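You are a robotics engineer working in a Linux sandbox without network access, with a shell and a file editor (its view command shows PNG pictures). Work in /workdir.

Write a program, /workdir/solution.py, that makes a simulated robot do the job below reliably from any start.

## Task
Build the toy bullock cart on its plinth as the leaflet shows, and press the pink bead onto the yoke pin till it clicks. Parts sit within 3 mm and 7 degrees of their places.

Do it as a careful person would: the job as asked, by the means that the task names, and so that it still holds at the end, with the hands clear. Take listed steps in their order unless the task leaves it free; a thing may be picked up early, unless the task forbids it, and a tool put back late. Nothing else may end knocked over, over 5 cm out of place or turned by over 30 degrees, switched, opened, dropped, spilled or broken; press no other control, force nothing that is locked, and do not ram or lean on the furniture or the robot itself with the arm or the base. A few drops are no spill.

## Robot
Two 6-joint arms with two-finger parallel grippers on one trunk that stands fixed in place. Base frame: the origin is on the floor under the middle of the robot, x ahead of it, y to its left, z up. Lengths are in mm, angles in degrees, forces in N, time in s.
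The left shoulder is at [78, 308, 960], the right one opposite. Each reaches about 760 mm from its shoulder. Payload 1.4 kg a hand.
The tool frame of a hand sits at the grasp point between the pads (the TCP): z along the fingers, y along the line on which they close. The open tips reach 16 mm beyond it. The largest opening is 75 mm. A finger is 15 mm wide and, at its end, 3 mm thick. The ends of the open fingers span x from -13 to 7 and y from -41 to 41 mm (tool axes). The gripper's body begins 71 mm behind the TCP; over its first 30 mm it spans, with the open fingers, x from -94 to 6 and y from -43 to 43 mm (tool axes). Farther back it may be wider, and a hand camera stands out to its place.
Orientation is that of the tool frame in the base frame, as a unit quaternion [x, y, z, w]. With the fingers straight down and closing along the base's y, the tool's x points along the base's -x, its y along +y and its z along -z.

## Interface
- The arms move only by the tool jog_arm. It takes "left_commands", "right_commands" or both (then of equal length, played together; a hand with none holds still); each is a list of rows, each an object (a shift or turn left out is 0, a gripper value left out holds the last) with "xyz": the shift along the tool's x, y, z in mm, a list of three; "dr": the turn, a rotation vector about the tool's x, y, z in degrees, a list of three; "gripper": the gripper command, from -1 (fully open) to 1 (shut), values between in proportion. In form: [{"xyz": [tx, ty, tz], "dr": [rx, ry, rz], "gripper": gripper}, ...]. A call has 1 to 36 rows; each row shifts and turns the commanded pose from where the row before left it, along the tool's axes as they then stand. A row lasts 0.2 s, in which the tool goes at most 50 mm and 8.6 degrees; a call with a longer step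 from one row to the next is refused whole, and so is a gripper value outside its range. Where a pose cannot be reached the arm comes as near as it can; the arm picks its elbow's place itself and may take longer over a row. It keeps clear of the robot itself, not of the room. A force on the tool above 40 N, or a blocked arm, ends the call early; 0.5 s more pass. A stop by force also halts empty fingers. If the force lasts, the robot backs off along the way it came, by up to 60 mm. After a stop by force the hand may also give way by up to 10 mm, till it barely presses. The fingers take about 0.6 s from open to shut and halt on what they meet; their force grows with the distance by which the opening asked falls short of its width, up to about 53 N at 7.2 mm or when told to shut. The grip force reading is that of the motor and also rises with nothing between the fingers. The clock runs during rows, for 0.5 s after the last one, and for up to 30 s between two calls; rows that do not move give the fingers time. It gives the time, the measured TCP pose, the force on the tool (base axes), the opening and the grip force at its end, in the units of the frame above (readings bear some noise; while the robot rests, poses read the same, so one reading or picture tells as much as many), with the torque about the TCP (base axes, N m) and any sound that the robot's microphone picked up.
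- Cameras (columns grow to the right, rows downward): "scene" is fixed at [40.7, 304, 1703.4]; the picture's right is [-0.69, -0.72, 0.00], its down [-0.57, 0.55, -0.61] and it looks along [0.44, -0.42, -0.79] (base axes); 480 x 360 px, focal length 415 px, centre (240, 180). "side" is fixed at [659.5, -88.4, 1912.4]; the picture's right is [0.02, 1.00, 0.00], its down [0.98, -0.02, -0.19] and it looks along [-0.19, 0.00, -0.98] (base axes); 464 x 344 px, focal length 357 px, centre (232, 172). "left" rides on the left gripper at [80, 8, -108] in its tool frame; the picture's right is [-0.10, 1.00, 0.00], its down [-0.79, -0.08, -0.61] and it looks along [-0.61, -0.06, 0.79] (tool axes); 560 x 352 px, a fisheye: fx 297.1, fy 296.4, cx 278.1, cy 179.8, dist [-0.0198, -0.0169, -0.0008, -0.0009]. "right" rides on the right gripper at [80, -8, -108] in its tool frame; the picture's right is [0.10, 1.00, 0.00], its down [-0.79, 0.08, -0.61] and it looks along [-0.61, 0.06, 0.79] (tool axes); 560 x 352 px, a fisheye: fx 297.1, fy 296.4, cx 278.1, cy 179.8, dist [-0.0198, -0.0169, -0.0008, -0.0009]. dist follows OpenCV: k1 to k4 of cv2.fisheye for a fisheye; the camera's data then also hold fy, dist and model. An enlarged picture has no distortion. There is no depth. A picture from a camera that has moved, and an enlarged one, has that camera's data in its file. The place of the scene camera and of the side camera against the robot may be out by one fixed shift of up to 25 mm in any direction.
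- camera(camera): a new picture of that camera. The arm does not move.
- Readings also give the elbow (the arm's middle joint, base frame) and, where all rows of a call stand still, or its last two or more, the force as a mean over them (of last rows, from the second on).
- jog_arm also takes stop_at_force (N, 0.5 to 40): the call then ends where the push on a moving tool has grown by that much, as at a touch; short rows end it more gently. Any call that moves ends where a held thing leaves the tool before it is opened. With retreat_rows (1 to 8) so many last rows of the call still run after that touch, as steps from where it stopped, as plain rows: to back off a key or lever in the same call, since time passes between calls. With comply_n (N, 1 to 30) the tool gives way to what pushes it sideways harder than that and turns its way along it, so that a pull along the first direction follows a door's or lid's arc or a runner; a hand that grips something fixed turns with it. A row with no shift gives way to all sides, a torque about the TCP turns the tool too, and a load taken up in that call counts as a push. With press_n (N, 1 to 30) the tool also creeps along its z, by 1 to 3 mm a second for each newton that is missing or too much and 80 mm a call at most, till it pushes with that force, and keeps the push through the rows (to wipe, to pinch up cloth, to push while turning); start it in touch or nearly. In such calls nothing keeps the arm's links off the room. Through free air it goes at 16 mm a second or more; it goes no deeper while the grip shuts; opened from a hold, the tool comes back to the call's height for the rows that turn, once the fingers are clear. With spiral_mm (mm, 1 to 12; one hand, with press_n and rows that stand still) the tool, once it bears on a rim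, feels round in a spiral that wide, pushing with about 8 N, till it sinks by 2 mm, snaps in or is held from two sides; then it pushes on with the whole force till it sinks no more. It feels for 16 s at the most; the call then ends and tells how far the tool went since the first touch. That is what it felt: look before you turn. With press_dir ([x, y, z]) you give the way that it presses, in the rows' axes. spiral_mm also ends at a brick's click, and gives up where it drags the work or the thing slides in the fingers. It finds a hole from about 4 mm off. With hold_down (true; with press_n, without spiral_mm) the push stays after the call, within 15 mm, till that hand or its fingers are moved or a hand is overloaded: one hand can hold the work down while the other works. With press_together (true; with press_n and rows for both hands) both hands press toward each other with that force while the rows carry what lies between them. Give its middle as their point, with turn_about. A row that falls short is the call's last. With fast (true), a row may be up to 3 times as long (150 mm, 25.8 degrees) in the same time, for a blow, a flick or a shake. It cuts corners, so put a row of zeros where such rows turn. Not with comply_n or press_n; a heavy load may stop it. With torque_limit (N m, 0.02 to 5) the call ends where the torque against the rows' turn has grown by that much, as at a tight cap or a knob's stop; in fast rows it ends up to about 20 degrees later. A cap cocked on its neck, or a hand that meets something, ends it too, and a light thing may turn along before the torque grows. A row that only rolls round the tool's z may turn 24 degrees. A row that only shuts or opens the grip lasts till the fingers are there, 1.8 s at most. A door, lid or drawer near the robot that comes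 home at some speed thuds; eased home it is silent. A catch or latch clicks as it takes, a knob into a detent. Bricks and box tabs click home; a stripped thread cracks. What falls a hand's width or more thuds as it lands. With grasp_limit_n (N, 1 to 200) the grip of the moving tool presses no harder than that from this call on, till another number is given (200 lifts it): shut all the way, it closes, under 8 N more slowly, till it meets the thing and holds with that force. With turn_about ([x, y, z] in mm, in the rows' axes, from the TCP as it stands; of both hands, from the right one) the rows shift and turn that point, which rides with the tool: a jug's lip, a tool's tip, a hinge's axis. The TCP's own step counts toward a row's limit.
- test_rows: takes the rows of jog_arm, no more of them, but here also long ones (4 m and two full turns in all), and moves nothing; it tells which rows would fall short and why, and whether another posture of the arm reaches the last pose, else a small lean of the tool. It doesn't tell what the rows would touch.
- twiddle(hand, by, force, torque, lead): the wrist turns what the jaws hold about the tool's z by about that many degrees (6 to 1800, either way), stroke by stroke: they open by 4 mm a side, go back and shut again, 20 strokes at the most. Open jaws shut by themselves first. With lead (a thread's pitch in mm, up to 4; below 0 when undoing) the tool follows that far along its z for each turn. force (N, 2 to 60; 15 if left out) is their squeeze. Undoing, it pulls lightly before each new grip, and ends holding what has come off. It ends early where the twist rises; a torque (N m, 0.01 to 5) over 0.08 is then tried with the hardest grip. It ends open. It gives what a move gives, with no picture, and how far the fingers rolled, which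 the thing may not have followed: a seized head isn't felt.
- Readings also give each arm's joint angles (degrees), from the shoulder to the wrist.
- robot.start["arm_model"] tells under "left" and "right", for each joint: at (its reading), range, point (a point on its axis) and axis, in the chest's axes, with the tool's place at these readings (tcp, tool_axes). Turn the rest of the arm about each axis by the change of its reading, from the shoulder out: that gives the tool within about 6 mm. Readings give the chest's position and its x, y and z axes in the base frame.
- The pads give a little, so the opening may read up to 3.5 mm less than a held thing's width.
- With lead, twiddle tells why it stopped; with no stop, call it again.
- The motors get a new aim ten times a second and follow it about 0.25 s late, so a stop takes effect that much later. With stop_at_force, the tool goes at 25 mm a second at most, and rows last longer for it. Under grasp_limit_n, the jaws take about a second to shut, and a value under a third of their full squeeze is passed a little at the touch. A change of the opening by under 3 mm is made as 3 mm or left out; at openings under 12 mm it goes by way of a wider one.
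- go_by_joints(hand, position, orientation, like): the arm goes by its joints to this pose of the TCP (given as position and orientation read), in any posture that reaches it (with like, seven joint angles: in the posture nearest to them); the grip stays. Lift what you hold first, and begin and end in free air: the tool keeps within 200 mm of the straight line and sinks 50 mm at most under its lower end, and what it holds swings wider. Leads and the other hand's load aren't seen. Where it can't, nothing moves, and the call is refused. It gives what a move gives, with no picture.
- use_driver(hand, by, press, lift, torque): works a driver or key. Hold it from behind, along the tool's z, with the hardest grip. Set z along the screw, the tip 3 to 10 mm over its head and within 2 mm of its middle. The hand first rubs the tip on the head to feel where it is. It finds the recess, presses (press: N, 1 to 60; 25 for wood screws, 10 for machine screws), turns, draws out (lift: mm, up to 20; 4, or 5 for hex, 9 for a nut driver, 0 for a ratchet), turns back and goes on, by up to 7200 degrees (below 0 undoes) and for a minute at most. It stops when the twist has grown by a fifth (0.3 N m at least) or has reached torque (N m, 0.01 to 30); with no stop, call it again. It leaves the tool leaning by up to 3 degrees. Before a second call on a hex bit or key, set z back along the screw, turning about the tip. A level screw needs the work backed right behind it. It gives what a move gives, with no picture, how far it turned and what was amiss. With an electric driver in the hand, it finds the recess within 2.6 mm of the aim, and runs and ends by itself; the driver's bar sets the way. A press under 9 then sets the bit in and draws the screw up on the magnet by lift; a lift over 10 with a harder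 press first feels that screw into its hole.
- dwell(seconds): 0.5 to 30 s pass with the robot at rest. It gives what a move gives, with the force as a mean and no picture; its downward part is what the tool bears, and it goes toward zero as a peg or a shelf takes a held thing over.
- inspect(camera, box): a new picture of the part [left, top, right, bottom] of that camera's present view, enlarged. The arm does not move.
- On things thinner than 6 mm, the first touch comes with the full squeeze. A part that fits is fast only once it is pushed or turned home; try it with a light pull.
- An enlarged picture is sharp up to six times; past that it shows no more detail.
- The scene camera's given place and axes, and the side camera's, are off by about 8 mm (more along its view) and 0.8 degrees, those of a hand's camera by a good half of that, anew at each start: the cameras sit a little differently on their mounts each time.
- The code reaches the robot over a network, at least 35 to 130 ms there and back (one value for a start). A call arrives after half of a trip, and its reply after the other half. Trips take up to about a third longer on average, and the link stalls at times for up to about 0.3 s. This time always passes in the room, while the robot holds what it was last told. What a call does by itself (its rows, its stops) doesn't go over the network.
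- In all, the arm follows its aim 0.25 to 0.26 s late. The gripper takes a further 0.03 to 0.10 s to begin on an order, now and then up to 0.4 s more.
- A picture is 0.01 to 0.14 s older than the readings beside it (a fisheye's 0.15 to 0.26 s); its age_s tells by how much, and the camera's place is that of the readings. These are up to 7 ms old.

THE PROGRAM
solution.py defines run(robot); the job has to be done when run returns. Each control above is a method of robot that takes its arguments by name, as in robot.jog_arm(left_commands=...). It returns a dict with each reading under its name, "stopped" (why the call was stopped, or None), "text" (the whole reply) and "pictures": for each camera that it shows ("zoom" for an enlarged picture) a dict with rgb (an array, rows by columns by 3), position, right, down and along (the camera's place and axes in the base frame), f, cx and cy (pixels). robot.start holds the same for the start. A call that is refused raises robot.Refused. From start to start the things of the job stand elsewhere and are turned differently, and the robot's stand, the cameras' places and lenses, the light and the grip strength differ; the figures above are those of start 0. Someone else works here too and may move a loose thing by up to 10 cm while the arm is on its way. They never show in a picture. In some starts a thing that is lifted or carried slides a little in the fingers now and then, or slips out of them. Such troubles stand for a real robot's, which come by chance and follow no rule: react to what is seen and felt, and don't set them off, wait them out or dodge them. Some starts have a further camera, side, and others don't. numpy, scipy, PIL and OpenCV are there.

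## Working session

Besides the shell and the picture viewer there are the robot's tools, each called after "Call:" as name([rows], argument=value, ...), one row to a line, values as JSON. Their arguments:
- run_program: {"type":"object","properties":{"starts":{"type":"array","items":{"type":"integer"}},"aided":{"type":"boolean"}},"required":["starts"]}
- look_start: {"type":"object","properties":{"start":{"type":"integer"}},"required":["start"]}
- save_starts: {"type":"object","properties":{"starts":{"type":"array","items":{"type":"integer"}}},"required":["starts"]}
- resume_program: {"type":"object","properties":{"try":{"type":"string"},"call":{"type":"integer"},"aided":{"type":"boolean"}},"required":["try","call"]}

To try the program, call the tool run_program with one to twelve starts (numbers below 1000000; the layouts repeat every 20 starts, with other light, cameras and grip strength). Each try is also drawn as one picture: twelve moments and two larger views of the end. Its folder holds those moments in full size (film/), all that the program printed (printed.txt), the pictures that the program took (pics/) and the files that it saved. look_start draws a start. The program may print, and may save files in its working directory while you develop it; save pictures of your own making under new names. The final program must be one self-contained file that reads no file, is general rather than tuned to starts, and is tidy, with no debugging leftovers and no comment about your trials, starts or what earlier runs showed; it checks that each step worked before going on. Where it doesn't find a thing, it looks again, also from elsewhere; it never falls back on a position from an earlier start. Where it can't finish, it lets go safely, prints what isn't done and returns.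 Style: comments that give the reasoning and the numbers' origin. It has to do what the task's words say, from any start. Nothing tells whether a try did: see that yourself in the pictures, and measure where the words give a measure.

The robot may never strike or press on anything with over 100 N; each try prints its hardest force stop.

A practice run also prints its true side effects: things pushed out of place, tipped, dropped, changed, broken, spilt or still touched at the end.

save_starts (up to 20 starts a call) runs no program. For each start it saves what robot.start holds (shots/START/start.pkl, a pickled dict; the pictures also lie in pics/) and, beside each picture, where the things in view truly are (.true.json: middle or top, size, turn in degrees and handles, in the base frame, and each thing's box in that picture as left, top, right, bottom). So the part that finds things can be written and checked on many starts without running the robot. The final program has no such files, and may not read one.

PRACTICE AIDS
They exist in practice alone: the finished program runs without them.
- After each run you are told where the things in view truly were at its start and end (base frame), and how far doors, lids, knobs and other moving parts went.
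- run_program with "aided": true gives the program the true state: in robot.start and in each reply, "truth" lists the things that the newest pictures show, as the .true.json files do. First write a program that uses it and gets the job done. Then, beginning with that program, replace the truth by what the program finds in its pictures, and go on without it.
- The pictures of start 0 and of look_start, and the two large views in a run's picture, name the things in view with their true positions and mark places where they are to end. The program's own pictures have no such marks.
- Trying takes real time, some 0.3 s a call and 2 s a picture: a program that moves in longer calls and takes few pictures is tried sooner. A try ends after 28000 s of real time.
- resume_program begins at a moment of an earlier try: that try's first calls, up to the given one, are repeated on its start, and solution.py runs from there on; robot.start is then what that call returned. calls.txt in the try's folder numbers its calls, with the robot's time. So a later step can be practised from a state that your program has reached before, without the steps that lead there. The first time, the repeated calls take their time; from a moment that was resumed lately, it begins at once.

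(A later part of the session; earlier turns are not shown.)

```bash
cd /workdir && wc -l src/* && cat src/a_geometry.py src/b_parts.py
```

```text
   302 src/a_geometry.py
   202 src/b_parts.py
   350 src/c_sight.py
   108 src/d_search.py
   207 src/e_world.py
   308 src/f_arm.py
   247 src/g_plan.py
   223 src/h_move.py
   362 src/i_job.py
  2309 total
import collections
import itertools

import cv2
import numpy as np
from scipy.spatial import ConvexHull, cKDTree
from scipy.spatial.transform import Rotation

X, Y, Z = np.eye(3)
DEG = np.pi / 180


class Trouble(Exception):
    """A step didn't go as planned; the message tells what was seen or felt."""


# ---------------------------------------------------------------- poses (4 x 4 matrices, mm)

def unit(v):
    v = np.asarray(v, float)
    return v / np.maximum(np.linalg.norm(v, axis=-1, keepdims=True), 1e-12)


def frame(rotation=np.eye(3), position=(0, 0, 0)):
    """A pose, or a stack of poses, from rotation matrices and positions."""
    rotation, position = np.asarray(rotation, float), np.asarray(position, float)
    pose = np.zeros(np.broadcast_shapes(rotation.shape[:-2], position.shape[:-1]) + (4, 4))
    pose[..., :3, :3], pose[..., :3, 3], pose[..., 3, 3] = rotation, position, 1
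    return pose


def shift(*position):
    return frame(position=position[0] if len(position) == 1 else position)


def turn(axis, angle=1.0):
    """The turn about an axis by an angle in radians, or by each of an array of angles."""
    vector = np.asarray(angle, float)[..., None] * np.asarray(axis, float)
    return frame(Rotation.from_rotvec(vector.reshape(-1, 3)).as_matrix().reshape(vector.shape[:-1] + (3, 3)))


def inverse(pose):
    rotation = np.swapaxes(pose[..., :3, :3], -1, -2)
    return frame(rotation, -(rotation @ pose[..., :3, 3:])[..., 0])


def carry(pose, points):
    """Points of a frame, given in the frame that its pose is given in."""
    return np.asarray(points, float) @ np.swapaxes(pose[..., :3, :3], -1, -2) + (
        pose[..., None, :3, 3] if pose.ndim > 2 else pose[:3, 3])


def rotvec(pose):
    return Rotation.from_matrix(pose[..., :3, :3]).as_rotvec()


def small_pose(step):
    """The pose for six numbers: a rotation vector and a shift."""
    return shift(step[3:]) @ turn(step[:3])


def adjoint(pose):
    """Maps a small motion in a frame's own axes to the same motion about the origin of the outer frame."""
    rotation = pose[:3, :3]
    return np.block([[rotation, np.zeros((3, 3))], [np.cross(pose[:3, 3], rotation.T).T, rotation]])


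def along(axis, position=(0, 0, 0)):
    """A frame whose z lies along the axis."""
    z = unit(axis)
    x = unit(np.cross(Y if abs(z[1]) < 0.9 else X, z))
    return frame(np.c_[x, np.cross(z, x), z], position)


def angle_between(a, b):
    return np.arccos(np.clip(np.sum(unit(a) * unit(b), -1), -1, 1))


def dot(a, b):
    return np.einsum('...i,...i->...', a, b)


def spread_out(count):
    """Directions spread evenly over the sphere."""
    z, angle = np.linspace(-1, 1, count), np.arange(count) * np.pi * (3 - np.sqrt(5))
    return np.c_[np.sqrt(1 - z * z) * np.cos(angle), np.sqrt(1 - z * z) * np.sin(angle), z]


SPREAD_OUT = spread_out(200)


# ---------------------------------------------------------------- solids

class Lathe:
    """A turned solid. The profile runs from bottom to top as (radius, height[, paint up to here])."""

    def __init__(self, paint, profile, pose=np.eye(4)):
        self.pose, self.paints = pose, []
        for point in profile[1:]:
            self.paints.append(PAINT_NUMBER[point[2] if len(point) > 2 else paint])
        self.profile = np.array([point[:2] for point in profile], float)


class Block:
    """The convex hull of some corners."""

    def __init__(self, paint, corners):
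        self.paint, self.corners = PAINT_NUMBER[paint], np.array(corners, float)


def box(paint, xs, ys, zs):
    return Block(paint, list(itertools.product(xs, ys, zs)))


def rod(paint, start, end, radius, end_radius=None):
    length = np.linalg.norm(np.subtract(end, start))
    return Lathe(paint, [(0, 0), (radius, 0), (end_radius or radius, length), (0, length)],
                 along(np.subtract(end, start), start))


def ball(paint, centre, radius, length=None, axis=Z):
    arc = np.linspace(0, np.pi, 9)
    return Lathe(paint, list(zip(radius * np.sin(arc), -(length or radius) * np.cos(arc))), along(axis, centre))


def mouth(centre, radius, axis=Z):
    """A hole as it looks from outside: a dark disc that lies just on the surface."""
    return Lathe('hole', [(radius, 0), (radius, 0.03), (0, 0.04)], along(axis, centre))


def steps(length, spacing, least=1):
    """Fractions that divide a length evenly."""
    count = max(least, int(length / spacing + 0.63))
    return (np.arange(count) + 0.5) / count


class Shape:
    """A rigid set of solids, laid out for ray casting, for finding its edges and for clearance checks."""

    def __init__(self, solids, spacing=1.0, grain=2.5):
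        self.spacing, self.grain = spacing, grain
        self.cones, self.planes, self.blocks, self.creases, self.flanks, self.skin = [], [], [], [], [], []
        for solid in solids:
            (self.add_lathe if isinstance(solid, Lathe) else self.add_block)(solid)
        self.cones = np.reshape(self.cones, (-1, 12))     # base, axis, radius, its growth, height, paint, reach, side
        self.planes = np.reshape(self.planes, (-1, 16, 4))
        self.blocks = np.reshape(self.blocks, (-1, 5))    # middle, reach, paint
        self.creases = np.vstack(self.creases)            # point, tangent, both normals, sharp or not, spacing
        self.flanks = np.vstack(self.flanks + [np.zeros((0, 11))])   # point of the axis, axis, radius, normal, side, spacing
        skin = np.vstack(self.skin)
        self.points, self.normals, self.paints = skin[:, :3], skin[:, 3:6], skin[:, 6].astype(int)
        self.middle = (self.points.min(0) + self.points.max(0)) / 2
        self.reach = np.linalg.norm(self.points - self.middle, axis=1).max() + grain
        # A golden-ratio sequence: any share of the edge points picked by it is spread evenly.
        self.lots = np.arange(len(self.creases) + len(self.flanks)) * 0.6180339887 % 1
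        self.extremes = self.points[np.unique(np.argmax(self.points @ SPREAD_OUT.T, 0))]
        self.faces = {}

    def add_lathe(self, lathe):
        x, y, axis = lathe.pose[:3, :3].T
        origin, profile = lathe.pose[:3, 3], lathe.profile
        spans = np.diff(profile, axis=0)
        normals = unit(spans[:, ::-1] * [1, -1])

        def ring(radius, spacing, least, phase=0.0):
            angles = 2 * np.pi * (steps(2 * np.pi * radius, spacing, least) + phase)
            return np.outer(np.cos(angles), x) + np.outer(np.sin(angles), y)

        for i, ((radius, height), (wider, higher), (outward, upward)) in enumerate(zip(profile, spans, normals)):
            base, length, paint = origin + height * axis, np.hypot(wider, higher), lathe.paints[i]
            rise = higher if abs(higher) > 0.01 else 0.01      # a flat face is a very low cone
            reach = np.hypot(max(radius, radius + wider), higher / 2)
            self.cones.append([*base, *axis, radius, wider, rise, paint, reach, 1])
            for t in steps(length, self.grain):
                out = ring(radius + t * wider, self.grain, 3, 0.37 * t)
                self.skin.append(np.c_[base + t * higher * axis + (radius + t * wider) * out,
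                                       outward * out + upward * axis, np.full(len(out), paint)])
            if abs(outward) > 0.2 and length > 0.2:
                ts = steps(length, self.spacing)
                self.flanks += [np.array([[*(base + t * higher * axis), *axis, radius + t * wider, outward, upward,
                                           side, length / len(ts)] for t in ts]) for side in (1, -1)]
            if radius > 0 and (i > 0 or np.allclose(profile[0], profile[-1])):
                out = ring(radius, self.spacing, 16)
                sharp = normals[i - 1] @ normals[i] < np.cos(28 * DEG) or lathe.paints[i - 1] != paint
                self.creases.append(np.c_[base + radius * out, np.cross(axis, out),
                                          normals[i - 1, 0] * out + normals[i - 1, 1] * axis, outward * out + upward * axis,
                                          np.tile([sharp, 2 * np.pi * radius / len(out)], (len(out), 1))])

    def add_block(self, block):
        corners, hull = block.corners, ConvexHull(block.corners)
        faces = {}
        for plane in hull.equations:
            faces[tuple(np.flatnonzero(abs(corners @ plane[:3] + plane[3]) < 1e-6))] = plane
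        faces = sorted(faces.items())
        self.planes.append(np.array([faces[i % len(faces)][1] for i in range(16)]))
        middle = corners.mean(0)
        self.blocks.append([*middle, np.linalg.norm(corners - middle, axis=1).max(), block.paint])
        for (one, plane), (other, next_plane) in itertools.combinations(faces, 2):
            ends = corners[sorted(set(one) & set(other))]
            if len(ends) == 2:
                length = np.linalg.norm(ends[1] - ends[0])
                ts = steps(length, self.spacing)
                sharp = plane[:3] @ next_plane[:3] < np.cos(28 * DEG)
                self.creases.append(np.c_[ends[0] + np.outer(ts, ends[1] - ends[0]), np.tile(
                    [*unit(ends[1] - ends[0]), *plane[:3], *next_plane[:3], sharp, length / len(ts)], (len(ts), 1))])
                ts = steps(length, self.grain)
                self.skin.append(np.c_[ends[0] + np.outer(ts, ends[1] - ends[0]), np.tile(
                    [*unit(plane[:3] + next_plane[:3]), block.paint], (len(ts), 1))])
        for members, plane in faces:
            face = along(plane[:3], corners[members[0]])
            flat = carry(inverse(face), corners[list(members)])
            low, size = flat.min(0), np.ptp(flat, axis=0)
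            grid = np.meshgrid(*[low[k] + size[k] * steps(size[k], self.grain) for k in (0, 1)], [0])
            points = carry(face, np.stack(grid, -1).reshape(-1, 3))
            points = points[(points @ hull.equations[:, :3].T + hull.equations[:, 3]).max(1) < 1e-6]
            self.skin.append(np.c_[points, np.tile([*plane[:3], block.paint], (len(points), 1))])

    def outline(self, eye):
        """Points and tangents of all edges, whether each may show from the eye, and the length it stands for."""
        c, f = self.creases, self.flanks
        one, other = dot(eye - c[:, :3], c[:, 6:9]) > 0, dot(eye - c[:, :3], c[:, 9:12]) > 0
        shows = (one != other) | (one & (c[:, 12] > 0))
        # A cone's silhouette lies where its normal is square to the line of sight.
        axis, radius, outward, upward, side = f[:, 3:6], f[:, 6], f[:, 7], f[:, 8], f[:, 9]
        height = dot(eye - f[:, :3], axis)
        toward = eye - f[:, :3] - height[:, None] * axis
        cos = (radius - upward * height / outward) / (np.linalg.norm(toward, axis=1) + 1e-9)
        sin = side * np.sqrt(np.clip(1 - cos * cos, 0, 1))
        out = cos[:, None] * unit(toward) + sin[:, None] * np.cross(axis, unit(toward))
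        return (np.vstack([c[:, :3], f[:, :3] + radius[:, None] * out]),
                np.vstack([c[:, 3:6], outward[:, None] * axis - upward[:, None] * out]),
                np.r_[shows, abs(cos) < 0.98], np.r_[c[:, 13], f[:, 10]])

    def face(self, way):
        """What shows from afar in one of the SPREAD_OUT directions: 100 points, their paints and the area."""
        if way not in self.faces:
            view = along(SPREAD_OUT[way], self.middle)
            flat, eye = carry(inverse(view), self.extremes), carry(view, 3000 * Z)
            low, size = flat.min(0)[:2], np.ptp(flat, axis=0)[:2]
            grid = low + size * np.c_[np.arange(500) * 0.6180339887 % 1, steps(500, 1)]
            rays = unit(carry(view, np.c_[grid, np.zeros(500)]) - eye)
            distance, owner, paint, _ = Stage([(self, np.eye(4))], eye).cast(rays)
            hits = np.flatnonzero(owner == 0) if owner.max() == 0 else np.zeros(1, int)
            some = hits[(steps(100, 1) * len(hits)).astype(int)]
            self.faces[way] = eye + distance[some, None] * rays[some], paint[some], size.prod() * len(hits) / 500
        return self.faces[way]


class Stage:
    """Placed shapes as seen from one eye; tells what rays from that eye meet first."""

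    def __init__(self, placed, eye):
        cones, planes, blocks = [], [], []
        for number, (shape, pose) in enumerate(placed):
            rotation, position = pose[:3, :3], pose[:3, 3] - eye
            c, b, normals = shape.cones, shape.blocks, shape.planes[..., :3] @ rotation.T
            cones.append(np.c_[c[:, :3] @ rotation.T + position, c[:, 3:6] @ rotation.T, c[:, 6:11], np.full(len(c), number)])
            planes.append(np.dstack([normals, shape.planes[..., 3] - normals @ position]))
            blocks.append(np.c_[b[:, :3] @ rotation.T + position, b[:, 3:], np.full(len(b), number)])
        self.cones, self.planes, self.blocks = np.vstack(cones), np.vstack(planes), np.vstack(blocks)

    @staticmethod
    def near_pairs(rays, middles, reaches):
        """The rays and solids for which the ray meets the solid's bounding ball."""
        square = dot(middles, middles) - reaches ** 2
        least = np.where(square > 0, np.sqrt(abs(square)), -1e9)
        return np.nonzero(rays @ middles.T > least)

    def cast(self, rays):
        """For each unit ray: distance, number of the shape (-1 for none), paint and normal."""
        c = self.cones
        i, k = self.near_pairs(rays, c[:, :3] + c[:, 3:6] * c[:, 8:9] / 2, c[:, 10])
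        c, d = c[k], rays[i]
        base, axis, slope = c[:, :3], c[:, 3:6], c[:, 7] / c[:, 8]
        z0, z1 = -dot(base, axis), dot(d, axis)
        r0, r1 = c[:, 6] + slope * z0, slope * z1
        qa, qb, qc = 1 - z1 * z1 - r1 * r1, -dot(base, d) - z0 * z1 - r0 * r1, dot(base, base) - z0 * z0 - r0 * r0
        square = qb * qb - qa * qc
        ts = (np.array([[1], [-1]]) * np.sqrt(abs(square)) - qb) / (qa + 1e-15)
        share = (z0 + ts * z1) / c[:, 8]
        t = np.where((square > 0) & (share >= 0) & (share <= 1) & (ts > 0), ts, np.inf).min(0)
        hit = np.isfinite(t)
        c, t, i, axis = c[hit], t[hit], i[hit], axis[hit]
        out = t[:, None] * d[hit] - c[:, :3]
        out = unit(out - dot(out, axis)[:, None] * axis)
        hits = [np.c_[i, t, c[:, 11], c[:, 9], unit(c[:, 8:9] * out - c[:, 7:8] * axis)]]

        i, k = self.near_pairs(rays, self.blocks[:, :3], self.blocks[:, 3])
        planes = self.planes[k]
        facing = dot(planes[..., :3], rays[i, None]) + 1e-12
        ts = -planes[..., 3] / facing
        entries = np.where(facing < 0, ts, -np.inf)
        t = entries.max(1)
        hit = (t < np.where(facing > 0, ts, np.inf).min(1)) & (t > 0)
        hits.append(np.c_[i, t, self.blocks[k, 5], self.blocks[k, 4], planes[np.arange(len(k)), entries.argmax(1), :3]][hit])

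        hits = np.vstack(hits)
        hits = hits[np.argsort(hits[:, 1])]
        which, first = np.unique(hits[:, 0].astype(int), return_index=True)
        result = np.tile([1e5, -1, 0, 0, 0, 0], (len(rays), 1))
        result[which] = hits[first, 1:]
        return result[:, 0], result[:, 1].astype(int), result[:, 2].astype(int), result[:, 3:]


# ---------------------------------------------------------------- what things look like
# Sizes in mm, measured in enlarged pictures of the parts.

# Usual colour (RGB), and how much brightness and hue vary with the light (as logarithms).
PAINTS = {
    'unknown': (90, 90, 90, 1.2, 0.6),
    'table': (82, 102, 119, 0.4, 0.1),
    'tray': (157, 119, 79, 0.3, 0.09),
    'maroon': (84, 42, 34, 0.35, 0.15),
    'black': (30, 22, 20, 0.5, 0.17),
    'hole': (50, 26, 13, 0.5, 0.4),
    'peg': (165, 128, 86, 0.35, 0.11),
    'orange': (215, 113, 44, 0.25, 0.2),
    'red': (130, 42, 28, 0.35, 0.28),
    'yellow': (160, 118, 33, 0.35, 0.27),
    'green': (50, 92, 49, 0.35, 0.2),
    'blue': (49, 69, 119, 0.35, 0.2),
    'pink': (176, 68, 107, 0.35, 0.2),
    'white': (186, 175, 159, 0.3, 0.08),
    'paper': (180, 170, 159, 0.3, 0.08),
    'brass': (100, 80, 42, 0.5, 0.22),
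    'skin': (145, 85, 50, 0.3, 0.15),
    'grey': (66, 63, 62, 0.6, 0.08),
}
PAINT_NUMBER = {name: number for number, name in enumerate(PAINTS)}

TABLE_TOP = 740
TRAY_HEIGHT = 16
PLINTH_HALF = np.array([138, 64])
SLAB, POST_TOP = ~15.50, ~66.00          # heights of the plinth's top and of its posts
POCKET_X, POCKET_Y, POCKET_FLOOR = ~62.00, ~38.00, ~9.50
BED_X = ~-71.60                        # where the middle of the bed lies on the plinth
PEG_X = ~51.40                         # the plinth's pegs, from the middle of the bed
DECK, DECK_HALF = ~8.98, np.array([60, 30])       # thickness of the bed, and half its length and width
STAKE_X, STAKE_Y, RIDER_X = ~43.98, ~22.50, ~22.01
AXLE_Z, PIN_Y = ~-7.65, ~59.42            # the axle's height, and the cross holes in it
HUB, BOLSTER = ~9.90, ~30.08             # half the length of a hub, and of the block that it rests against
YOKE_X, POLE_TOP, SEAT_TOP = ~165.10, ~8.35, ~14.24
STAKE_TOP = ~39.83
BACK = ~47.55                          # height of the axis of a bullock's body


def peg(length, radius=2.5):
    """The profile of a peg with a pointed end, up to the shoulder at height 0."""
    return [(0, -length, 'peg'), (~1.38, -length, 'peg'), (radius, ~1.46 - length, 'peg'), (radius, 0, 'peg')]


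def plinth_shape():
    (long, wide), half_x, half_y = PLINTH_HALF, ~35.50, ~13.50
    back, front = POCKET_X - half_x, POCKET_X + half_x
    solids = [box('maroon', (-long, back), (-wide, wide), (0, SLAB)), box('maroon', (front, long), (-wide, wide), (0, SLAB)),
              box('maroon', (back, front), (-wide, wide), (0, POCKET_FLOOR))]
    for ys in ((-wide, -POCKET_Y - half_y), (half_y - POCKET_Y, POCKET_Y - half_y), (POCKET_Y + half_y, wide)):
        solids.append(box('maroon', (back, front), ys, (POCKET_FLOOR, SLAB)))
    for side, zs in itertools.product((1, -1), ((~0.08, ~1.70), (~10.88, ~12.29))):       # lines of the painted band
        solids.append(box('peg', (-135, 135), (side * wide, side * (wide + 0.05)), zs))
    for x in (BED_X - PEG_X, BED_X + PEG_X):
        solids.append(Lathe('black', [(~9.19, SLAB), (~7.63, ~21.39), (~5.84, ~39.26), (~7.64, ~58.57), (~7.95, POST_TOP),
                                      (2.6, POST_TOP), (2.6, ~73.13, 'peg'), (1.5, 74.7, 'peg'), (0, 74.7, 'peg')], shift(x, 0, 0)))
    solids.append(Lathe('black', [(~6.29, SLAB), (~4.41, ~22.24), (~2.87, ~38.53), (~4.60, ~58.88), (~5.61, POST_TOP), (0, POST_TOP)],
                        shift(BED_X + YOKE_X, 0, 0)))
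    return Shape(solids, 1.5, 3)


def bed_shape():
    (long, wide), pole, block, seat, stub, pin = DECK_HALF, ~5.12, ~7.51, ~3.01, ~4.87, ~2.46
    solids = [box('orange', (-long, long), (-wide, wide), (0, DECK)),
              box('orange', (long, 234 - long), (-pole, pole), (0, POLE_TOP)),
              box('maroon', (-block, block), (-BOLSTER, BOLSTER), (~-15.82, 0)),
              box('peg', (YOKE_X - seat, YOKE_X + seat), (-seat, seat), (POLE_TOP, SEAT_TOP)),
              Lathe('peg', [(pin, SEAT_TOP), (pin, ~23.26), (1.6, 25), (0, 25)], shift(YOKE_X, 0, 0))]
    for side in (1, -1):
        solids += [Lathe('peg', [(stub, BOLSTER), (stub, ~68.39), (3, 71), (0, 71)], along(side * Y, (0, 0, AXLE_Z))),
                   mouth((0, side * PIN_Y, AXLE_Z + stub - 0.1), ~2.08)]
        solids += [mouth((x, y, DECK), ~2.91) for x, y in ((side * PEG_X, 0), (side * RIDER_X, 0), (0, side * STAKE_Y),
                                                        (STAKE_X, side * STAKE_Y), (-STAKE_X, side * STAKE_Y))]
    return Shape(solids)


def wheel_shape():
    inner, side, tyre, outer, bore, nose, belly = ~33.83, ~3.97, ~2.99, ~41.34, ~6.40, ~8.27, ~10.69
    shoulder, lip = ~2.41, ~40.26
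    solids = [Lathe('red', [(inner, -side), (lip, -side), (outer, -tyre), (outer, tyre, 'black'), (lip, side), (inner, side),
                            (inner, -side)]),
              Lathe('green', [(bore, -HUB), (nose, -HUB), (belly, -shoulder), (belly, shoulder), (nose, HUB), (bore, HUB),
                              (bore, -HUB)])]
    for angle in np.arange(8) * 45 * DEG:
        way = np.array([np.cos(angle), np.sin(angle), 0])
        solids.append(rod('yellow', 10 * way, inner * way, ~2.17))
    return Shape(solids, 1.5)


def linchpin_shape():
    pin, length, top = ~1.88, ~10.96, ~18.18
    return Shape([Lathe('brass', [(0, -length), (~0.42, -length), (pin, ~-9.94), (pin, 0), (~4.73, 0), (~5.62, ~1.41), (~5.93, ~13.45),
                                  (~3.97, top), (0, top)])], 0.6, 1.5)


def stake_shape(paint):
    return Shape([Lathe(paint, peg(9) + [
        (~5.78, 0), (~5.82, ~3.99), (~4.70, ~7.69, 'black'), (~5.61, ~11.70), (~5.86, ~26.07), (~4.90, ~31.95), (~5.48, ~35.53, 'black'),
        (~5.53, ~35.59), (~6.02, STAKE_TOP), (~2.39, STAKE_TOP), (~2.59, ~48.97, 'peg'), (~0.62, 52, 'peg'), (0, 52, 'peg')])], 0.8, 2)


def churn_shape():
    return Shape([Lathe('blue', peg(9) + [
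        (~7.89, 0), (~12.12, ~5.63), (~13.70, ~13.89), (~13.38, ~16.99, 'white'), (~12.13, ~21.99), (~5.98, ~30.43), (~6.81, ~35.01),
        (~9.11, ~39.53), (~9.47, ~45.95), (0, 47)])])


def driver_shape():
    top = ~64.45
    return Shape([Lathe('white', peg(9) + [
        (~10.92, 0), (~11.96, ~5.98), (~10.42, ~20.04), (~10.28, ~23.86, 'pink'), (~10.98, ~34.04), (~4.96, ~40.92), (~7.18, ~43.78, 'skin'),
        (~7.97, ~53.33, 'skin'), (~8.98, ~53.08, 'pink'), (~12.15, ~57.24, 'pink'), (~9.76, top, 'pink'), (0, top, 'pink')])])


def bead_shape():
    top = ~19.07
    return Shape([Lathe('pink', [(0, 0), (~2.69, 0, 'hole'), (~6.39, 0), (~7.58, ~3.48), (~7.47, ~13.99), (~6.07, ~15.77), (~3.43, top),
                                 (0, top)])], 0.6, 1.5)


def rail_shape():
    return Shape([box('green', (-56, 56), (-6, 6), (0, 8))] + [mouth((x, 0, 8), ~2.75) for x in (-STAKE_X, 0, STAKE_X)])


def yoke_shape():
    long, wide, high, hole = ~57.81, ~5.70, ~6.67, ~3.33
    return Shape([box('blue', (-long, long), (-wide, wide), (0, high)), box('hole', (-hole, hole), (-hole, hole), (high, high + 0.04))])


def bullock_shape():
    long, wide, base = ~34.40, ~13.03, ~6.64
    solids = [box('green', (-long, long), (-wide, wide), (0, base)),
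              Lathe('white', [(0, ~-37.72), (~7.62, ~-36.77), (~12.35, ~-31.29), (~13.70, ~-17.76), (~14.11, ~-15.85, 'yellow'),
                              (~14.15, ~2.20, 'red'), (~13.64, ~4.06, 'yellow'), (~13.68, ~17.03), (~12.15, ~24.72), (0, ~37.16)],
                    along(X, (0, 0, BACK))),
              ball('white', (~13.16, 0, ~62.35), ~7.78),
              rod('white', (~20.85, 0, ~49.59), (~45.58, 0, ~54.70), ~7.92, ~7.30),
              Lathe('white', [(0, ~-1.93), (~3.97, 0), (~8.46, ~7.07), (~5.07, ~23.40), (~4.36, ~27.40, 'black'), (0, 24, 'black')],
                    along((1, 0, ~-0.62), (~44.94, 0, ~60.72))),
              rod('black', (~-39.39, 0, ~49.51), (~-39.58, 0, ~25.95), 1.3)]
    for side in (1, -1):
        horn = [(~48.12, side * ~4.40, ~62.57), (~48.11, side * ~10.83, ~68.79), (~48.07, side * ~11.20, ~77.50), (~49.17, side * ~6.34, 85)]
        solids += [rod('orange', horn[i], horn[i + 1], 2.6 - 0.6 * i, 2 - 0.6 * i) for i in range(3)]
        solids += [Lathe('white', [(~3.75, base), (~3.55, ~10.47, 'black'), (~2.95, ~19.56), (~5.59, 42)], shift(x, side * ~6.98, 0))
                   for x in (~19.90, ~-24.00)]
    return Shape(solids, 1.3)


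# The trays: origin in the middle of the top; x runs from the near edge to the far one.
LEFT_HOLES = [(~-110.05, ~65.11), (~-110.04, ~0.04)]
RIGHT_HOLES = [(~-85.12, ~-49.90), (~-85.26, ~-108.16)]
BED_AT = (65, 60, 20)
WHEELS_AT = [(-50, 65.5, 29.2), (-50, -59.5, 29.2)]
STAKES_AT = [(x, y, 0) for x in (-105.5, -55.5) for y in (105, 55, 5)]       # the first and the last are yellow
RAILS_AT = [(-0.5, 63, 8), (44.5, 63, 8)]
YOKE_AT = (89.5, 63.5, 8)
TRAY_HALF = np.array([140, 135])


def tray_shape(holes, radius, battens):
    return Shape([box('tray', *np.outer(TRAY_HALF, (-1, 1)), (-TRAY_HEIGHT, 0))] + [mouth((x, y, 0), radius) for x, y in holes]
                 + [box('tray', xs, (y - 3, y + 3), (0, height)) for xs, y, height in battens], 2, 4)


def left_tray_shape():
    return tray_shape(LEFT_HOLES, ~2.48, [((~29.78, ~100.30), y, BED_AT[2]) for y in (~26.59, ~97.05)])


def right_tray_shape():
    return tray_shape(RIGHT_HOLES, ~3.26, [((~-18.69, ~108.78), y, YOKE_AT[2]) for y in (~40.96, ~85.80)])


# A finger in tool axes, with its pad at y = 0. Each level is z, then the spans in x and in y.
FINGER = np.array([(-71, -85, 7, 3, 23), (-56.2, -69.3, 8.5, 3.2, 22.5), (-12.8, -31.8, 8, 0.85, 5.9), (14.6, -7.2, 7, 0, 2.4),
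                   (16, -3.4, 4.7, 0, 1.8)])


def finger_spans(z):
    return [np.interp(z, FINGER[:, 0], span) for span in FINGER.T[1:]]


def finger_shape(side):
    rings = [[(x, side * y, level[0]) for x in level[1:3] for y in level[3:]] for level in FINGER]
    return Shape([Block('grey', low + high) for low, high in zip(rings, rings[1:])], 1, 3)


def palm_shape():
    """The gripper's body, with the camera on its stalk and the motor that rolls it."""
    return Shape([box('grey', (-94, 6), (-50, 50), (-90, -71)), rod('grey', (-44, 0, -90), (-44, 0, -200), 29),
                  box('grey', (-20, 76), (-9, 9), (-124, -114))], 8, 8)


def leaflet_shape():
    """A board that leans back on a stand. The origin is the middle of its lower edge."""
    wide, back, high = ~210.00, ~143.00, ~270.00
    return Shape([Block('paper', [(x + thick, y, z) for x, z in ((0, 0), (back, high)) for thick in (0, 3) for y in (-wide, wide)]),
                  box('paper', (3, ~190.00), (-wide, wide), (0, 3))], 4, 8)
```

```bash
cd /workdir && cat src/c_sight.py
```

```text
# ---------------------------------------------------------------- belief: where things are, and how sure that is

class Node:
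    """A frame that hangs on a parent frame. Its uncertain numbers are a slice of the belief's state."""

    def __init__(self, belief, name, shape=None, size=6):
        self.belief, self.name, self.shape = belief, name, shape
        self.parent, self.local = None, np.eye(4)
        self.slots = slice(len(belief.spread), len(belief.spread) + size)
        belief.spread = np.pad(belief.spread, (0, size))
        belief.nodes.append(self)

    def pose(self):
        return self.local if self.parent is None else self.parent.pose() @ self.local

    def middle(self):
        return carry(self.pose(), self.shape.middle)

    def rides_on(self, other):
        return self is other or (self.parent is not None and self.parent.rides_on(other))

    def motion(self):
        """How each number of the state turns and shifts this frame (about the base frame's origin)."""
        motion = np.zeros((6, len(self.belief.spread))) if self.parent is None else self.parent.motion()
        if self.slots.stop > self.slots.start:
            motion[:, self.slots] += adjoint(self.pose())
        return motion

    def correct(self, step):
        self.local = self.local @ small_pose(step)

    def put(self, parent, local, degrees, mm):
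        """Forgets all that was known: the frame now stands at that pose on the parent, give or take so much."""
        self.parent, self.local = parent, local
        self.belief.spread[self.slots], self.belief.spread[:, self.slots] = 0, 0
        self.loosen(degrees, mm)

    def loosen(self, degrees, mm, about=None):
        """Allows for a chance turn and shift: one figure each, or three along the parent's axes."""
        if about is None:
            about = np.zeros(3) if self.shape is None else self.shape.middle
        axes = adjoint(frame(self.local[:3, :3].T, about)) * np.r_[np.ones(3) * degrees * DEG, np.ones(3) * mm]
        self.belief.spread[self.slots, self.slots] += axes @ axes.T

    def hand_over(self, parent):
        """Hangs the frame on another parent where it stands; what is known of its pose is kept."""
        pose, change = self.pose(), np.eye(len(self.belief.spread))
        motion = self.motion() - (0 if parent is None else parent.motion())
        change[self.slots] = adjoint(inverse(pose)) @ motion
        self.belief.spread = change @ self.belief.spread @ change.T
        self.parent, self.local = parent, pose if parent is None else inverse(parent.pose()) @ pose

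    def motion_against(self, other, point):
        """As motion, but relative to another frame and about a point."""
        return adjoint(shift(-point)) @ (self.motion() - (0 if other is None else other.motion()))

    def doubt(self, other, point):
        """The covariance of one of its points relative to another frame."""
        motion = self.motion_against(other, point)[3:]
        return motion @ self.belief.spread @ motion.T


def opponent(colours):
    """Logarithmic brightness, red against green and yellow against blue. Differences ignore a colour cast."""
    return np.log(colours + 12) @ np.array([[1 / 3, 1, 0.5], [1 / 3, -1, 0.5], [1 / 3, 0, -1]], np.float32)


PAINT_TABLE = np.array(list(PAINTS.values()), np.float32)
PAINT_COLOUR = opponent(PAINT_TABLE[:, :3])


class View:
    """The geometry of an enlarged picture, taken or only planned; those have no distortion."""

    def __init__(self, camera, focal, centre, size):
        self.camera, self.focal, self.centre, self.size = camera, focal, np.array(centre), np.array(size)

    def project(self, points):
        """Pixels and depths of points."""
        seen = carry(inverse(self.camera.pose()), points)
        return seen[..., :2] / np.maximum(seen[..., 2:], 1) * self.focal + self.centre, seen[..., 2]

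    def rays(self, pixels):
        return unit(np.c_[(pixels - self.centre) / self.focal, np.ones(len(pixels))]) @ self.camera.pose()[:3, :3].T

    def level_points(self, pixels, height):
        """Where the rays through these pixels come down to that height."""
        eye, rays = self.camera.pose()[:3, 3], self.rays(pixels)
        return eye + rays * (height - eye[2]) / np.minimum(rays[:, 2:], -0.05)

    def holds(self, pixels, margin=0):
        return np.all((pixels >= margin) & (pixels <= self.size - 1 - margin), -1)

    def may_show(self, thing):
        pixel, depth = self.project(thing.middle())
        reach = thing.shape.reach
        return depth > -reach and (depth < 1.5 * reach or self.holds(pixel, -1.5 * self.focal * reach / depth))


class Picture(View):
    def __init__(self, data, camera, blur=0.8):
        super().__init__(camera, data['f'], (data['cx'] - 0.5, data['cy'] - 0.5), data['rgb'].shape[1::-1])
        self.rgb, self.smaller = cv2.GaussianBlur(data['rgb'].astype(np.float32), (0, 0), blur), {1: self}
        # Most of a picture is plain, so the median change of colour is its grain.
        self.grain = max(1.2, np.median(np.linalg.norm(self.rgb[::5, 2::3] - self.rgb[::5, :-2:3], axis=-1)) ** 0.6 * 1.25)

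    def reduced(self, size):
        if size not in self.smaller:
            small = cv2.resize(self.rgb, None, fx=1 / size, fy=1 / size, interpolation=cv2.INTER_AREA)
            cx, cy = (self.centre + 0.5) / size
            self.smaller[size] = Picture({'rgb': small, 'f': self.focal / size, 'cx': cx, 'cy': cy}, self.camera, 0.5)
        return self.smaller[size]


def sample(image, pixels):
    pixels = pixels.astype(np.float32)
    return cv2.remap(image, pixels[..., 0], pixels[..., 1], cv2.INTER_LINEAR, borderMode=cv2.BORDER_REPLICATE)


class Edges:
    """The edge points of one thing that should show in a picture, with the paints on their two sides."""

    REACH = 9       # pixels searched on either side

    def __init__(self, picture, thing, stage, number, count):
        self.picture, self.thing, self.middle = picture, thing, thing.middle()
        pose, camera = thing.pose(), picture.camera.pose()
        eye = camera[:3, 3]
        points, tangents, shows, lengths = thing.shape.outline(carry(inverse(pose), eye))
        index = np.flatnonzero(shows)
        points = carry(pose, points[index])
        pixels, depths = picture.project(points)
        runs = picture.project(points + 0.1 * tangents[index] @ pose[:3, :3].T)[0] - pixels
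        lengths = 10 * np.linalg.norm(runs, axis=1) * lengths[index] * (picture.holds(pixels, 4) & (depths > 30))
        keep = thing.shape.lots[index] < lengths / max(3, lengths.sum() / count)
        index, points, pixels, depths = index[keep], points[keep], pixels[keep], depths[keep]
        normals = unit(runs[keep][:, ::-1] * [1, -1])

        # One ray through each point tells whether it is hidden, one on either side what lies there.
        hits = stage.cast(picture.rays(np.vstack([pixels, pixels - 1.3 * normals, pixels + 1.3 * normals])))
        distance, owner, paint, facing = (hit.reshape(3, len(points), *hit.shape[1:]) for hit in hits)
        behind = distance - np.linalg.norm(points - eye, axis=1)
        slack = 1 + 8 * depths / picture.focal
        own = (owner[1:] == number) & (abs(behind[1:]) < 2.5 * slack)
        differs = (paint[1] != paint[2]) | (dot(facing[1], facing[2]) < np.cos(28 * DEG)) | (own[0] != own[1])
        keep = (behind[0] > -0.6) & own.any(0) & differs & np.all(own | (behind[1:] > -slack), 0)
        self.index, self.points, self.pixels, self.normals = index[keep], points[keep], pixels[keep], normals[keep]
        self.paints, self.scale = paint[1:, keep], picture.focal / depths[keep]
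        self.outward = (own[0] * 1.0 - own[1])[keep]

        # How each point moves in the picture, and along its normal, as the thing turns about its middle and shifts.
        slope = np.dstack([np.tile(np.eye(2), (len(self), 1, 1)), (picture.centre - self.pixels) / picture.focal])
        slope = slope * self.scale[:, None, None] @ camera[:3, :3].T
        self.flow = np.dstack([np.cross((self.points - self.middle)[:, None], slope), slope])
        self.rows = (self.normals[..., None] * self.flow).sum(1)
        self.jump = PAINT_COLOUR[self.paints[1]] - PAINT_COLOUR[self.paints[0]]
        self.vary = np.sqrt((PAINT_TABLE[self.paints, 3:] ** 2).sum(0))
        self.plain = (self.paints[0] == self.paints[1])      # a mere crease may not show at all
        self.vary[self.plain] = 0.5, 0.15
        self.worth = np.where(self.plain, 0.25, 1.0)

    def __len__(self):
        return len(self.points)

    def likeness(self, jumps):
        """From 0 to 1: how like the expected edge these changes of colour are (points, candidates, 3)."""
        hue, expected = jumps[..., 1:], self.jump[:, None, 1:]
        # Glare and shade wash hues out, so a good part of the expected change of hue is enough.
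        share = np.clip(dot(hue, expected) / (dot(expected, expected) + 1e-6), 0.45, 1.1)
        miss = hue - share[..., None] * expected
        odd = dot(miss, miss) / self.vary[:, 1:] ** 2 + ((jumps[..., 0] - 0.8 * self.jump[:, :1]) / self.vary[:, :1]) ** 2
        strength = jumps[..., 0] ** 2 + 2 * dot(hue, hue)
        faint = 0.004 + 0.03 * (self.jump[:, :1] ** 2 + 2 * dot(expected, expected)) * (self.paints.min(0) > 0)[:, None]
        return strength / (strength + faint) / (1 + odd / 6) ** 3

    def measure(self):
        """Finds, along each normal, the places where the colour changes fastest."""
        offsets = np.arange(-self.REACH - 2, self.REACH + 3)
        line = self.pixels[:, None] + offsets[:, None] * self.normals[:, None]
        sideways = (self.normals[:, ::-1] * [1.2, -1.2])[:, None]
        colours = sum(sample(self.picture.rgb, line + k * sideways) for k in (-1, 0, 1)) / 3
        # Glare turns any paint white; where it lies on both sides, no edge can show.
        glare = colours[:, [self.REACH - 1, self.REACH + 5]].min(-1) > 185
        self.vary[glare.any(1)] = 1, 0.5
        self.worth[glare.all(1)] = 0.1
        change = colours[:, 2:] - colours[:, :-2]
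        grey = change.mean(-1, keepdims=True)
        change = np.linalg.norm(grey + 1.5 * (change - grey), axis=-1)
        before, here, after = change[:, :-2], change[:, 1:-1], change[:, 2:]
        peak = (here > before) & (here >= after) & self.picture.holds(line[:, 2:-2], 2)
        self.places = offsets[2:-2] + peak * 0.5 * (after - before) / np.maximum(2 * here - before - after, 1e-6)
        colours = opponent(colours)
        self.weights = peak * self.likeness(colours[:, 4:] - colours[:, :-4]) / (1 + (4 * self.picture.grain / (here + 0.01)) ** 4)

    def evidence(self, move, blur):
        """What the edges found near the places expected after that move say, as information matrix and vector."""
        miss = self.places - (self.rows @ move)[:, None]
        chances = self.weights * np.exp(-0.5 * (miss / blur) ** 2)
        total = chances.sum(1)
        self.trust = total / (total + 0.08)
        self.support = self.trust @ self.worth / self.worth.sum()
        return self.weigh(self.trust, dot(chances, self.places) / (total + 1e-9), blur)

    def weigh(self, trust, offsets, blur):
        # The model's own faults don't average out, so many points count for no more than forty.
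        weights = trust * np.sqrt(self.worth) / (0.25 * blur ** 2 + (0.12 * self.scale) ** 2) * min(1, 40 / len(self))
        # Blur makes an outline half a pixel too fat or thin, and a model's size is known to 0.7 % only;
        # neither must be taken for nearness.
        rows = np.c_[self.rows, 0.5 * self.outward, 0.007 * dot(self.normals, self.pixels - self.pixels.mean(0))]
        matrix, vector = rows.T * weights @ rows, rows.T * weights @ offsets
        tie = matrix[:6, 6:] @ np.linalg.inv(matrix[6:, 6:] + np.eye(2))
        matrix, vector = matrix[:6, :6] - tie @ matrix[6:, :6], vector[:6] - tie @ vector[6:]
        # Nor does any outline tell a pose better than to 0.1 mm, and 0.25 mm at its ends.
        seen = self.points.mean(0)
        faults = adjoint(shift(seen - self.middle)) * np.repeat([0.25 / np.linalg.norm(self.points - seen, axis=1).max(), 0.1], 3)
        damp = np.linalg.inv(np.eye(6) + matrix @ faults @ faults.T)
        return damp @ matrix, damp @ vector

    def agreement(self, colours, moves, step):
        """How much of the outline meets edges in a blurred picture, for each set of moves (points, sets, 2)."""
        pixels, across = self.pixels[:, None] + moves, (0.7 * step + 1) * self.normals[:, None]
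        scores = self.likeness(sample(colours, pixels + across) - sample(colours, pixels - across))
        return self.worth @ np.where(self.picture.holds(pixels), scores, 0.15)


class Belief:
    """One Kalman filter over the poses of all things, hands and cameras, fed with the edges in pictures."""

    GOOD, FAIR = 0.62, 0.4      # outlines that fit have 0.6 to 0.9 of their edges found, false ones mostly under 0.35

    def __init__(self):
        self.nodes, self.spread = [], np.zeros((0, 0))
        self.scenery = []       # all that has a shape and a known place

    def correct(self, step):
        for node in self.nodes:
            if step[node.slots].any():
                node.correct(step[node.slots])

    def remember(self):
        return [(node, dict(vars(node))) for node in self.nodes], self.spread.copy(), list(self.scenery)

    def restore(self, memory):
        for node, state in memory[0]:
            vars(node).update(state)
        self.spread, self.scenery = memory[1].copy(), list(memory[2])

    def edges(self, picture, things, count):
        shown = [thing for thing in self.scenery if picture.may_show(thing)]
        stage = Stage([(thing.shape, thing.pose()) for thing in shown], picture.camera.pose()[:3, 3])
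        edges = [Edges(picture, thing, stage, shown.index(thing), count) for thing in things if thing in shown]
        return [e for e in edges if e.worth.sum() >= 8]

    def foresee(self, view, things):
        """Narrows the belief as a picture would in which the usual share of edges is found."""
        for e in self.edges(view, things, 80):
            motion, matrix = e.thing.motion_against(view.camera, e.middle), e.weigh(0.6, np.zeros(len(e)), 1.2)[0]
            reach = self.spread @ motion.T
            self.spread = self.spread - reach @ np.linalg.solve(np.eye(6) + matrix @ motion @ reach, matrix) @ reach.T

    def track(self, picture, things):
        """Corrects the belief by a picture. Returns the edges of each thing that should show."""
        moved = self.rough_fit(picture, things)
        moved, self.spread, edges = self.fit(picture, things, self.spread, moved,
                                             [(3.5, 3, 2.5, 2), (2.5, 1.8, 1.4), (1.5, 1.2, 1.2)], 450)
        return edges

    def fit(self, picture, things, spread, moved, rounds, count):
        """An iterated Kalman update, begun that far from the prior. Each round finds the edges anew and then
        narrows down on them. Returns the whole step made in the state, the new covariance and the edges."""
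        for blurs in rounds:
            edges = self.edges(picture, things, count)
            if not edges:
                self.correct(-moved)
                return 0 * moved, spread, []
            for e in edges:
                e.measure()
            motion = np.vstack([e.thing.motion_against(picture.camera, e.middle) for e in edges])
            reach = spread @ motion.T
            doubt, start, move = motion @ reach, -motion @ moved, np.zeros(len(motion))
            for blur in blurs:
                matrix, vector = np.zeros_like(doubt), np.zeros_like(move)
                for k, e in enumerate(edges):
                    own = slice(6 * k, 6 * k + 6)
                    evidence = e.evidence(move[own], blur)
                    if e.support > self.FAIR - 0.05 * blur:
                        matrix[own, own], vector[own] = evidence
                gain = np.linalg.inv(np.eye(len(move)) + matrix @ doubt)
                pull = gain @ (vector - matrix @ start)
                move = start + doubt @ pull
            self.correct(reach @ pull - moved)
            moved = reach @ pull
        spread = spread - reach @ gain @ matrix @ reach.T
        return moved, (spread + spread.T) / 2, edges

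    def rough_fit(self, picture, things):
        """Brings the outlines to within a few pixels. Returns the step made in the state.

        Each thing in turn, the plainest first, is slid over the picture as far as its doubt allows, with all
        that would have to move along. The best few places are tried out in a reduced picture."""
        moved, spread, done = np.zeros(len(self.spread)), self.spread, set()
        edges = self.edges(picture, things, 100)
        while any(e.thing not in done for e in edges):
            leader = max((e for e in edges if e.thing not in done), key=lambda e: e.worth.sum() * np.ptp(e.pixels, axis=0).min())
            done.add(leader.thing)
            motions = {e: e.thing.motion_against(picture.camera, e.middle) for e in edges}
            slide = leader.flow.mean(0) @ motions[leader]
            doubt = slide @ spread @ slide.T
            rows = leader.rows @ motions[leader]
            scatter = np.sqrt(np.quantile(dot(rows @ spread, rows), 0.8))
            if scatter < 2.5:
                continue
            radius = min(3.5 * np.sqrt(np.linalg.eigvalsh(doubt)[-1]) + 3, 250)
            step = np.clip(radius / 11, 1.5, max(1.5, np.ptp(leader.pixels, axis=0).max() / 20, radius / 25))
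            shifts = step * (np.argwhere(np.ones((2 * int(radius / step) + 1,) * 2)) - int(radius / step))
            doubt += np.eye(2) * (step / 2) ** 2
            far = dot(shifts @ np.linalg.inv(doubt), shifts)
            shifts, far = shifts[far < 14], far[far < 14]
            states = spread @ slide.T @ np.linalg.inv(doubt)
            group = []
            for e in edges:
                own = e.flow.mean(0) @ motions[e]
                if e is leader or np.trace(own @ states @ doubt @ (own @ states).T) > 0.75 * np.trace(own @ spread @ own.T):
                    group.append(e)
            colours = opponent(cv2.GaussianBlur(picture.rgb, (0, 0), 0.45 * step))
            scores = sum(e.agreement(colours, np.swapaxes(e.flow @ (motions[e] @ states) @ shifts.T, 1, 2), step) for e in group)
            scores = scores / sum(e.worth.sum() for e in group) - 0.003 * far
            usual, top, tries = np.median(scores), scores.max(), []
            sizes = [size for size in (4, 2) if scatter > 3 * size and np.ptp(leader.pixels, axis=0).max() > 25 * size] + [1]
            group = [e.thing for e in group]
            while len(tries) < 3 and scores.max() >= top - 0.35 * (top - usual):
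                best = np.argmax(scores)
                scores[np.linalg.norm(shifts - shifts[best], axis=1) < 3.5 * step] = -1
                tried = states @ shifts[best]
                self.correct(tried)
                for size in sizes:
                    tried, after, found = self.fit(picture.reduced(size), group, spread, tried, [(4, 3, 2.5, 2, 1.5)], 120)
                support = sum(e.support * e.worth.sum() for e in found) / (sum(e.worth.sum() for e in found) + 3)
                tries.append((support - 0.003 * far[best], tried, after))
                self.correct(-tried)
                if support > self.GOOD:
                    break
            support, tried, after = max(tries, key=lambda one: one[0])
            if support > self.FAIR:
                self.correct(tried)
                moved, spread = moved + tried, after
                edges = self.edges(picture, things, 100)
        return moved
```

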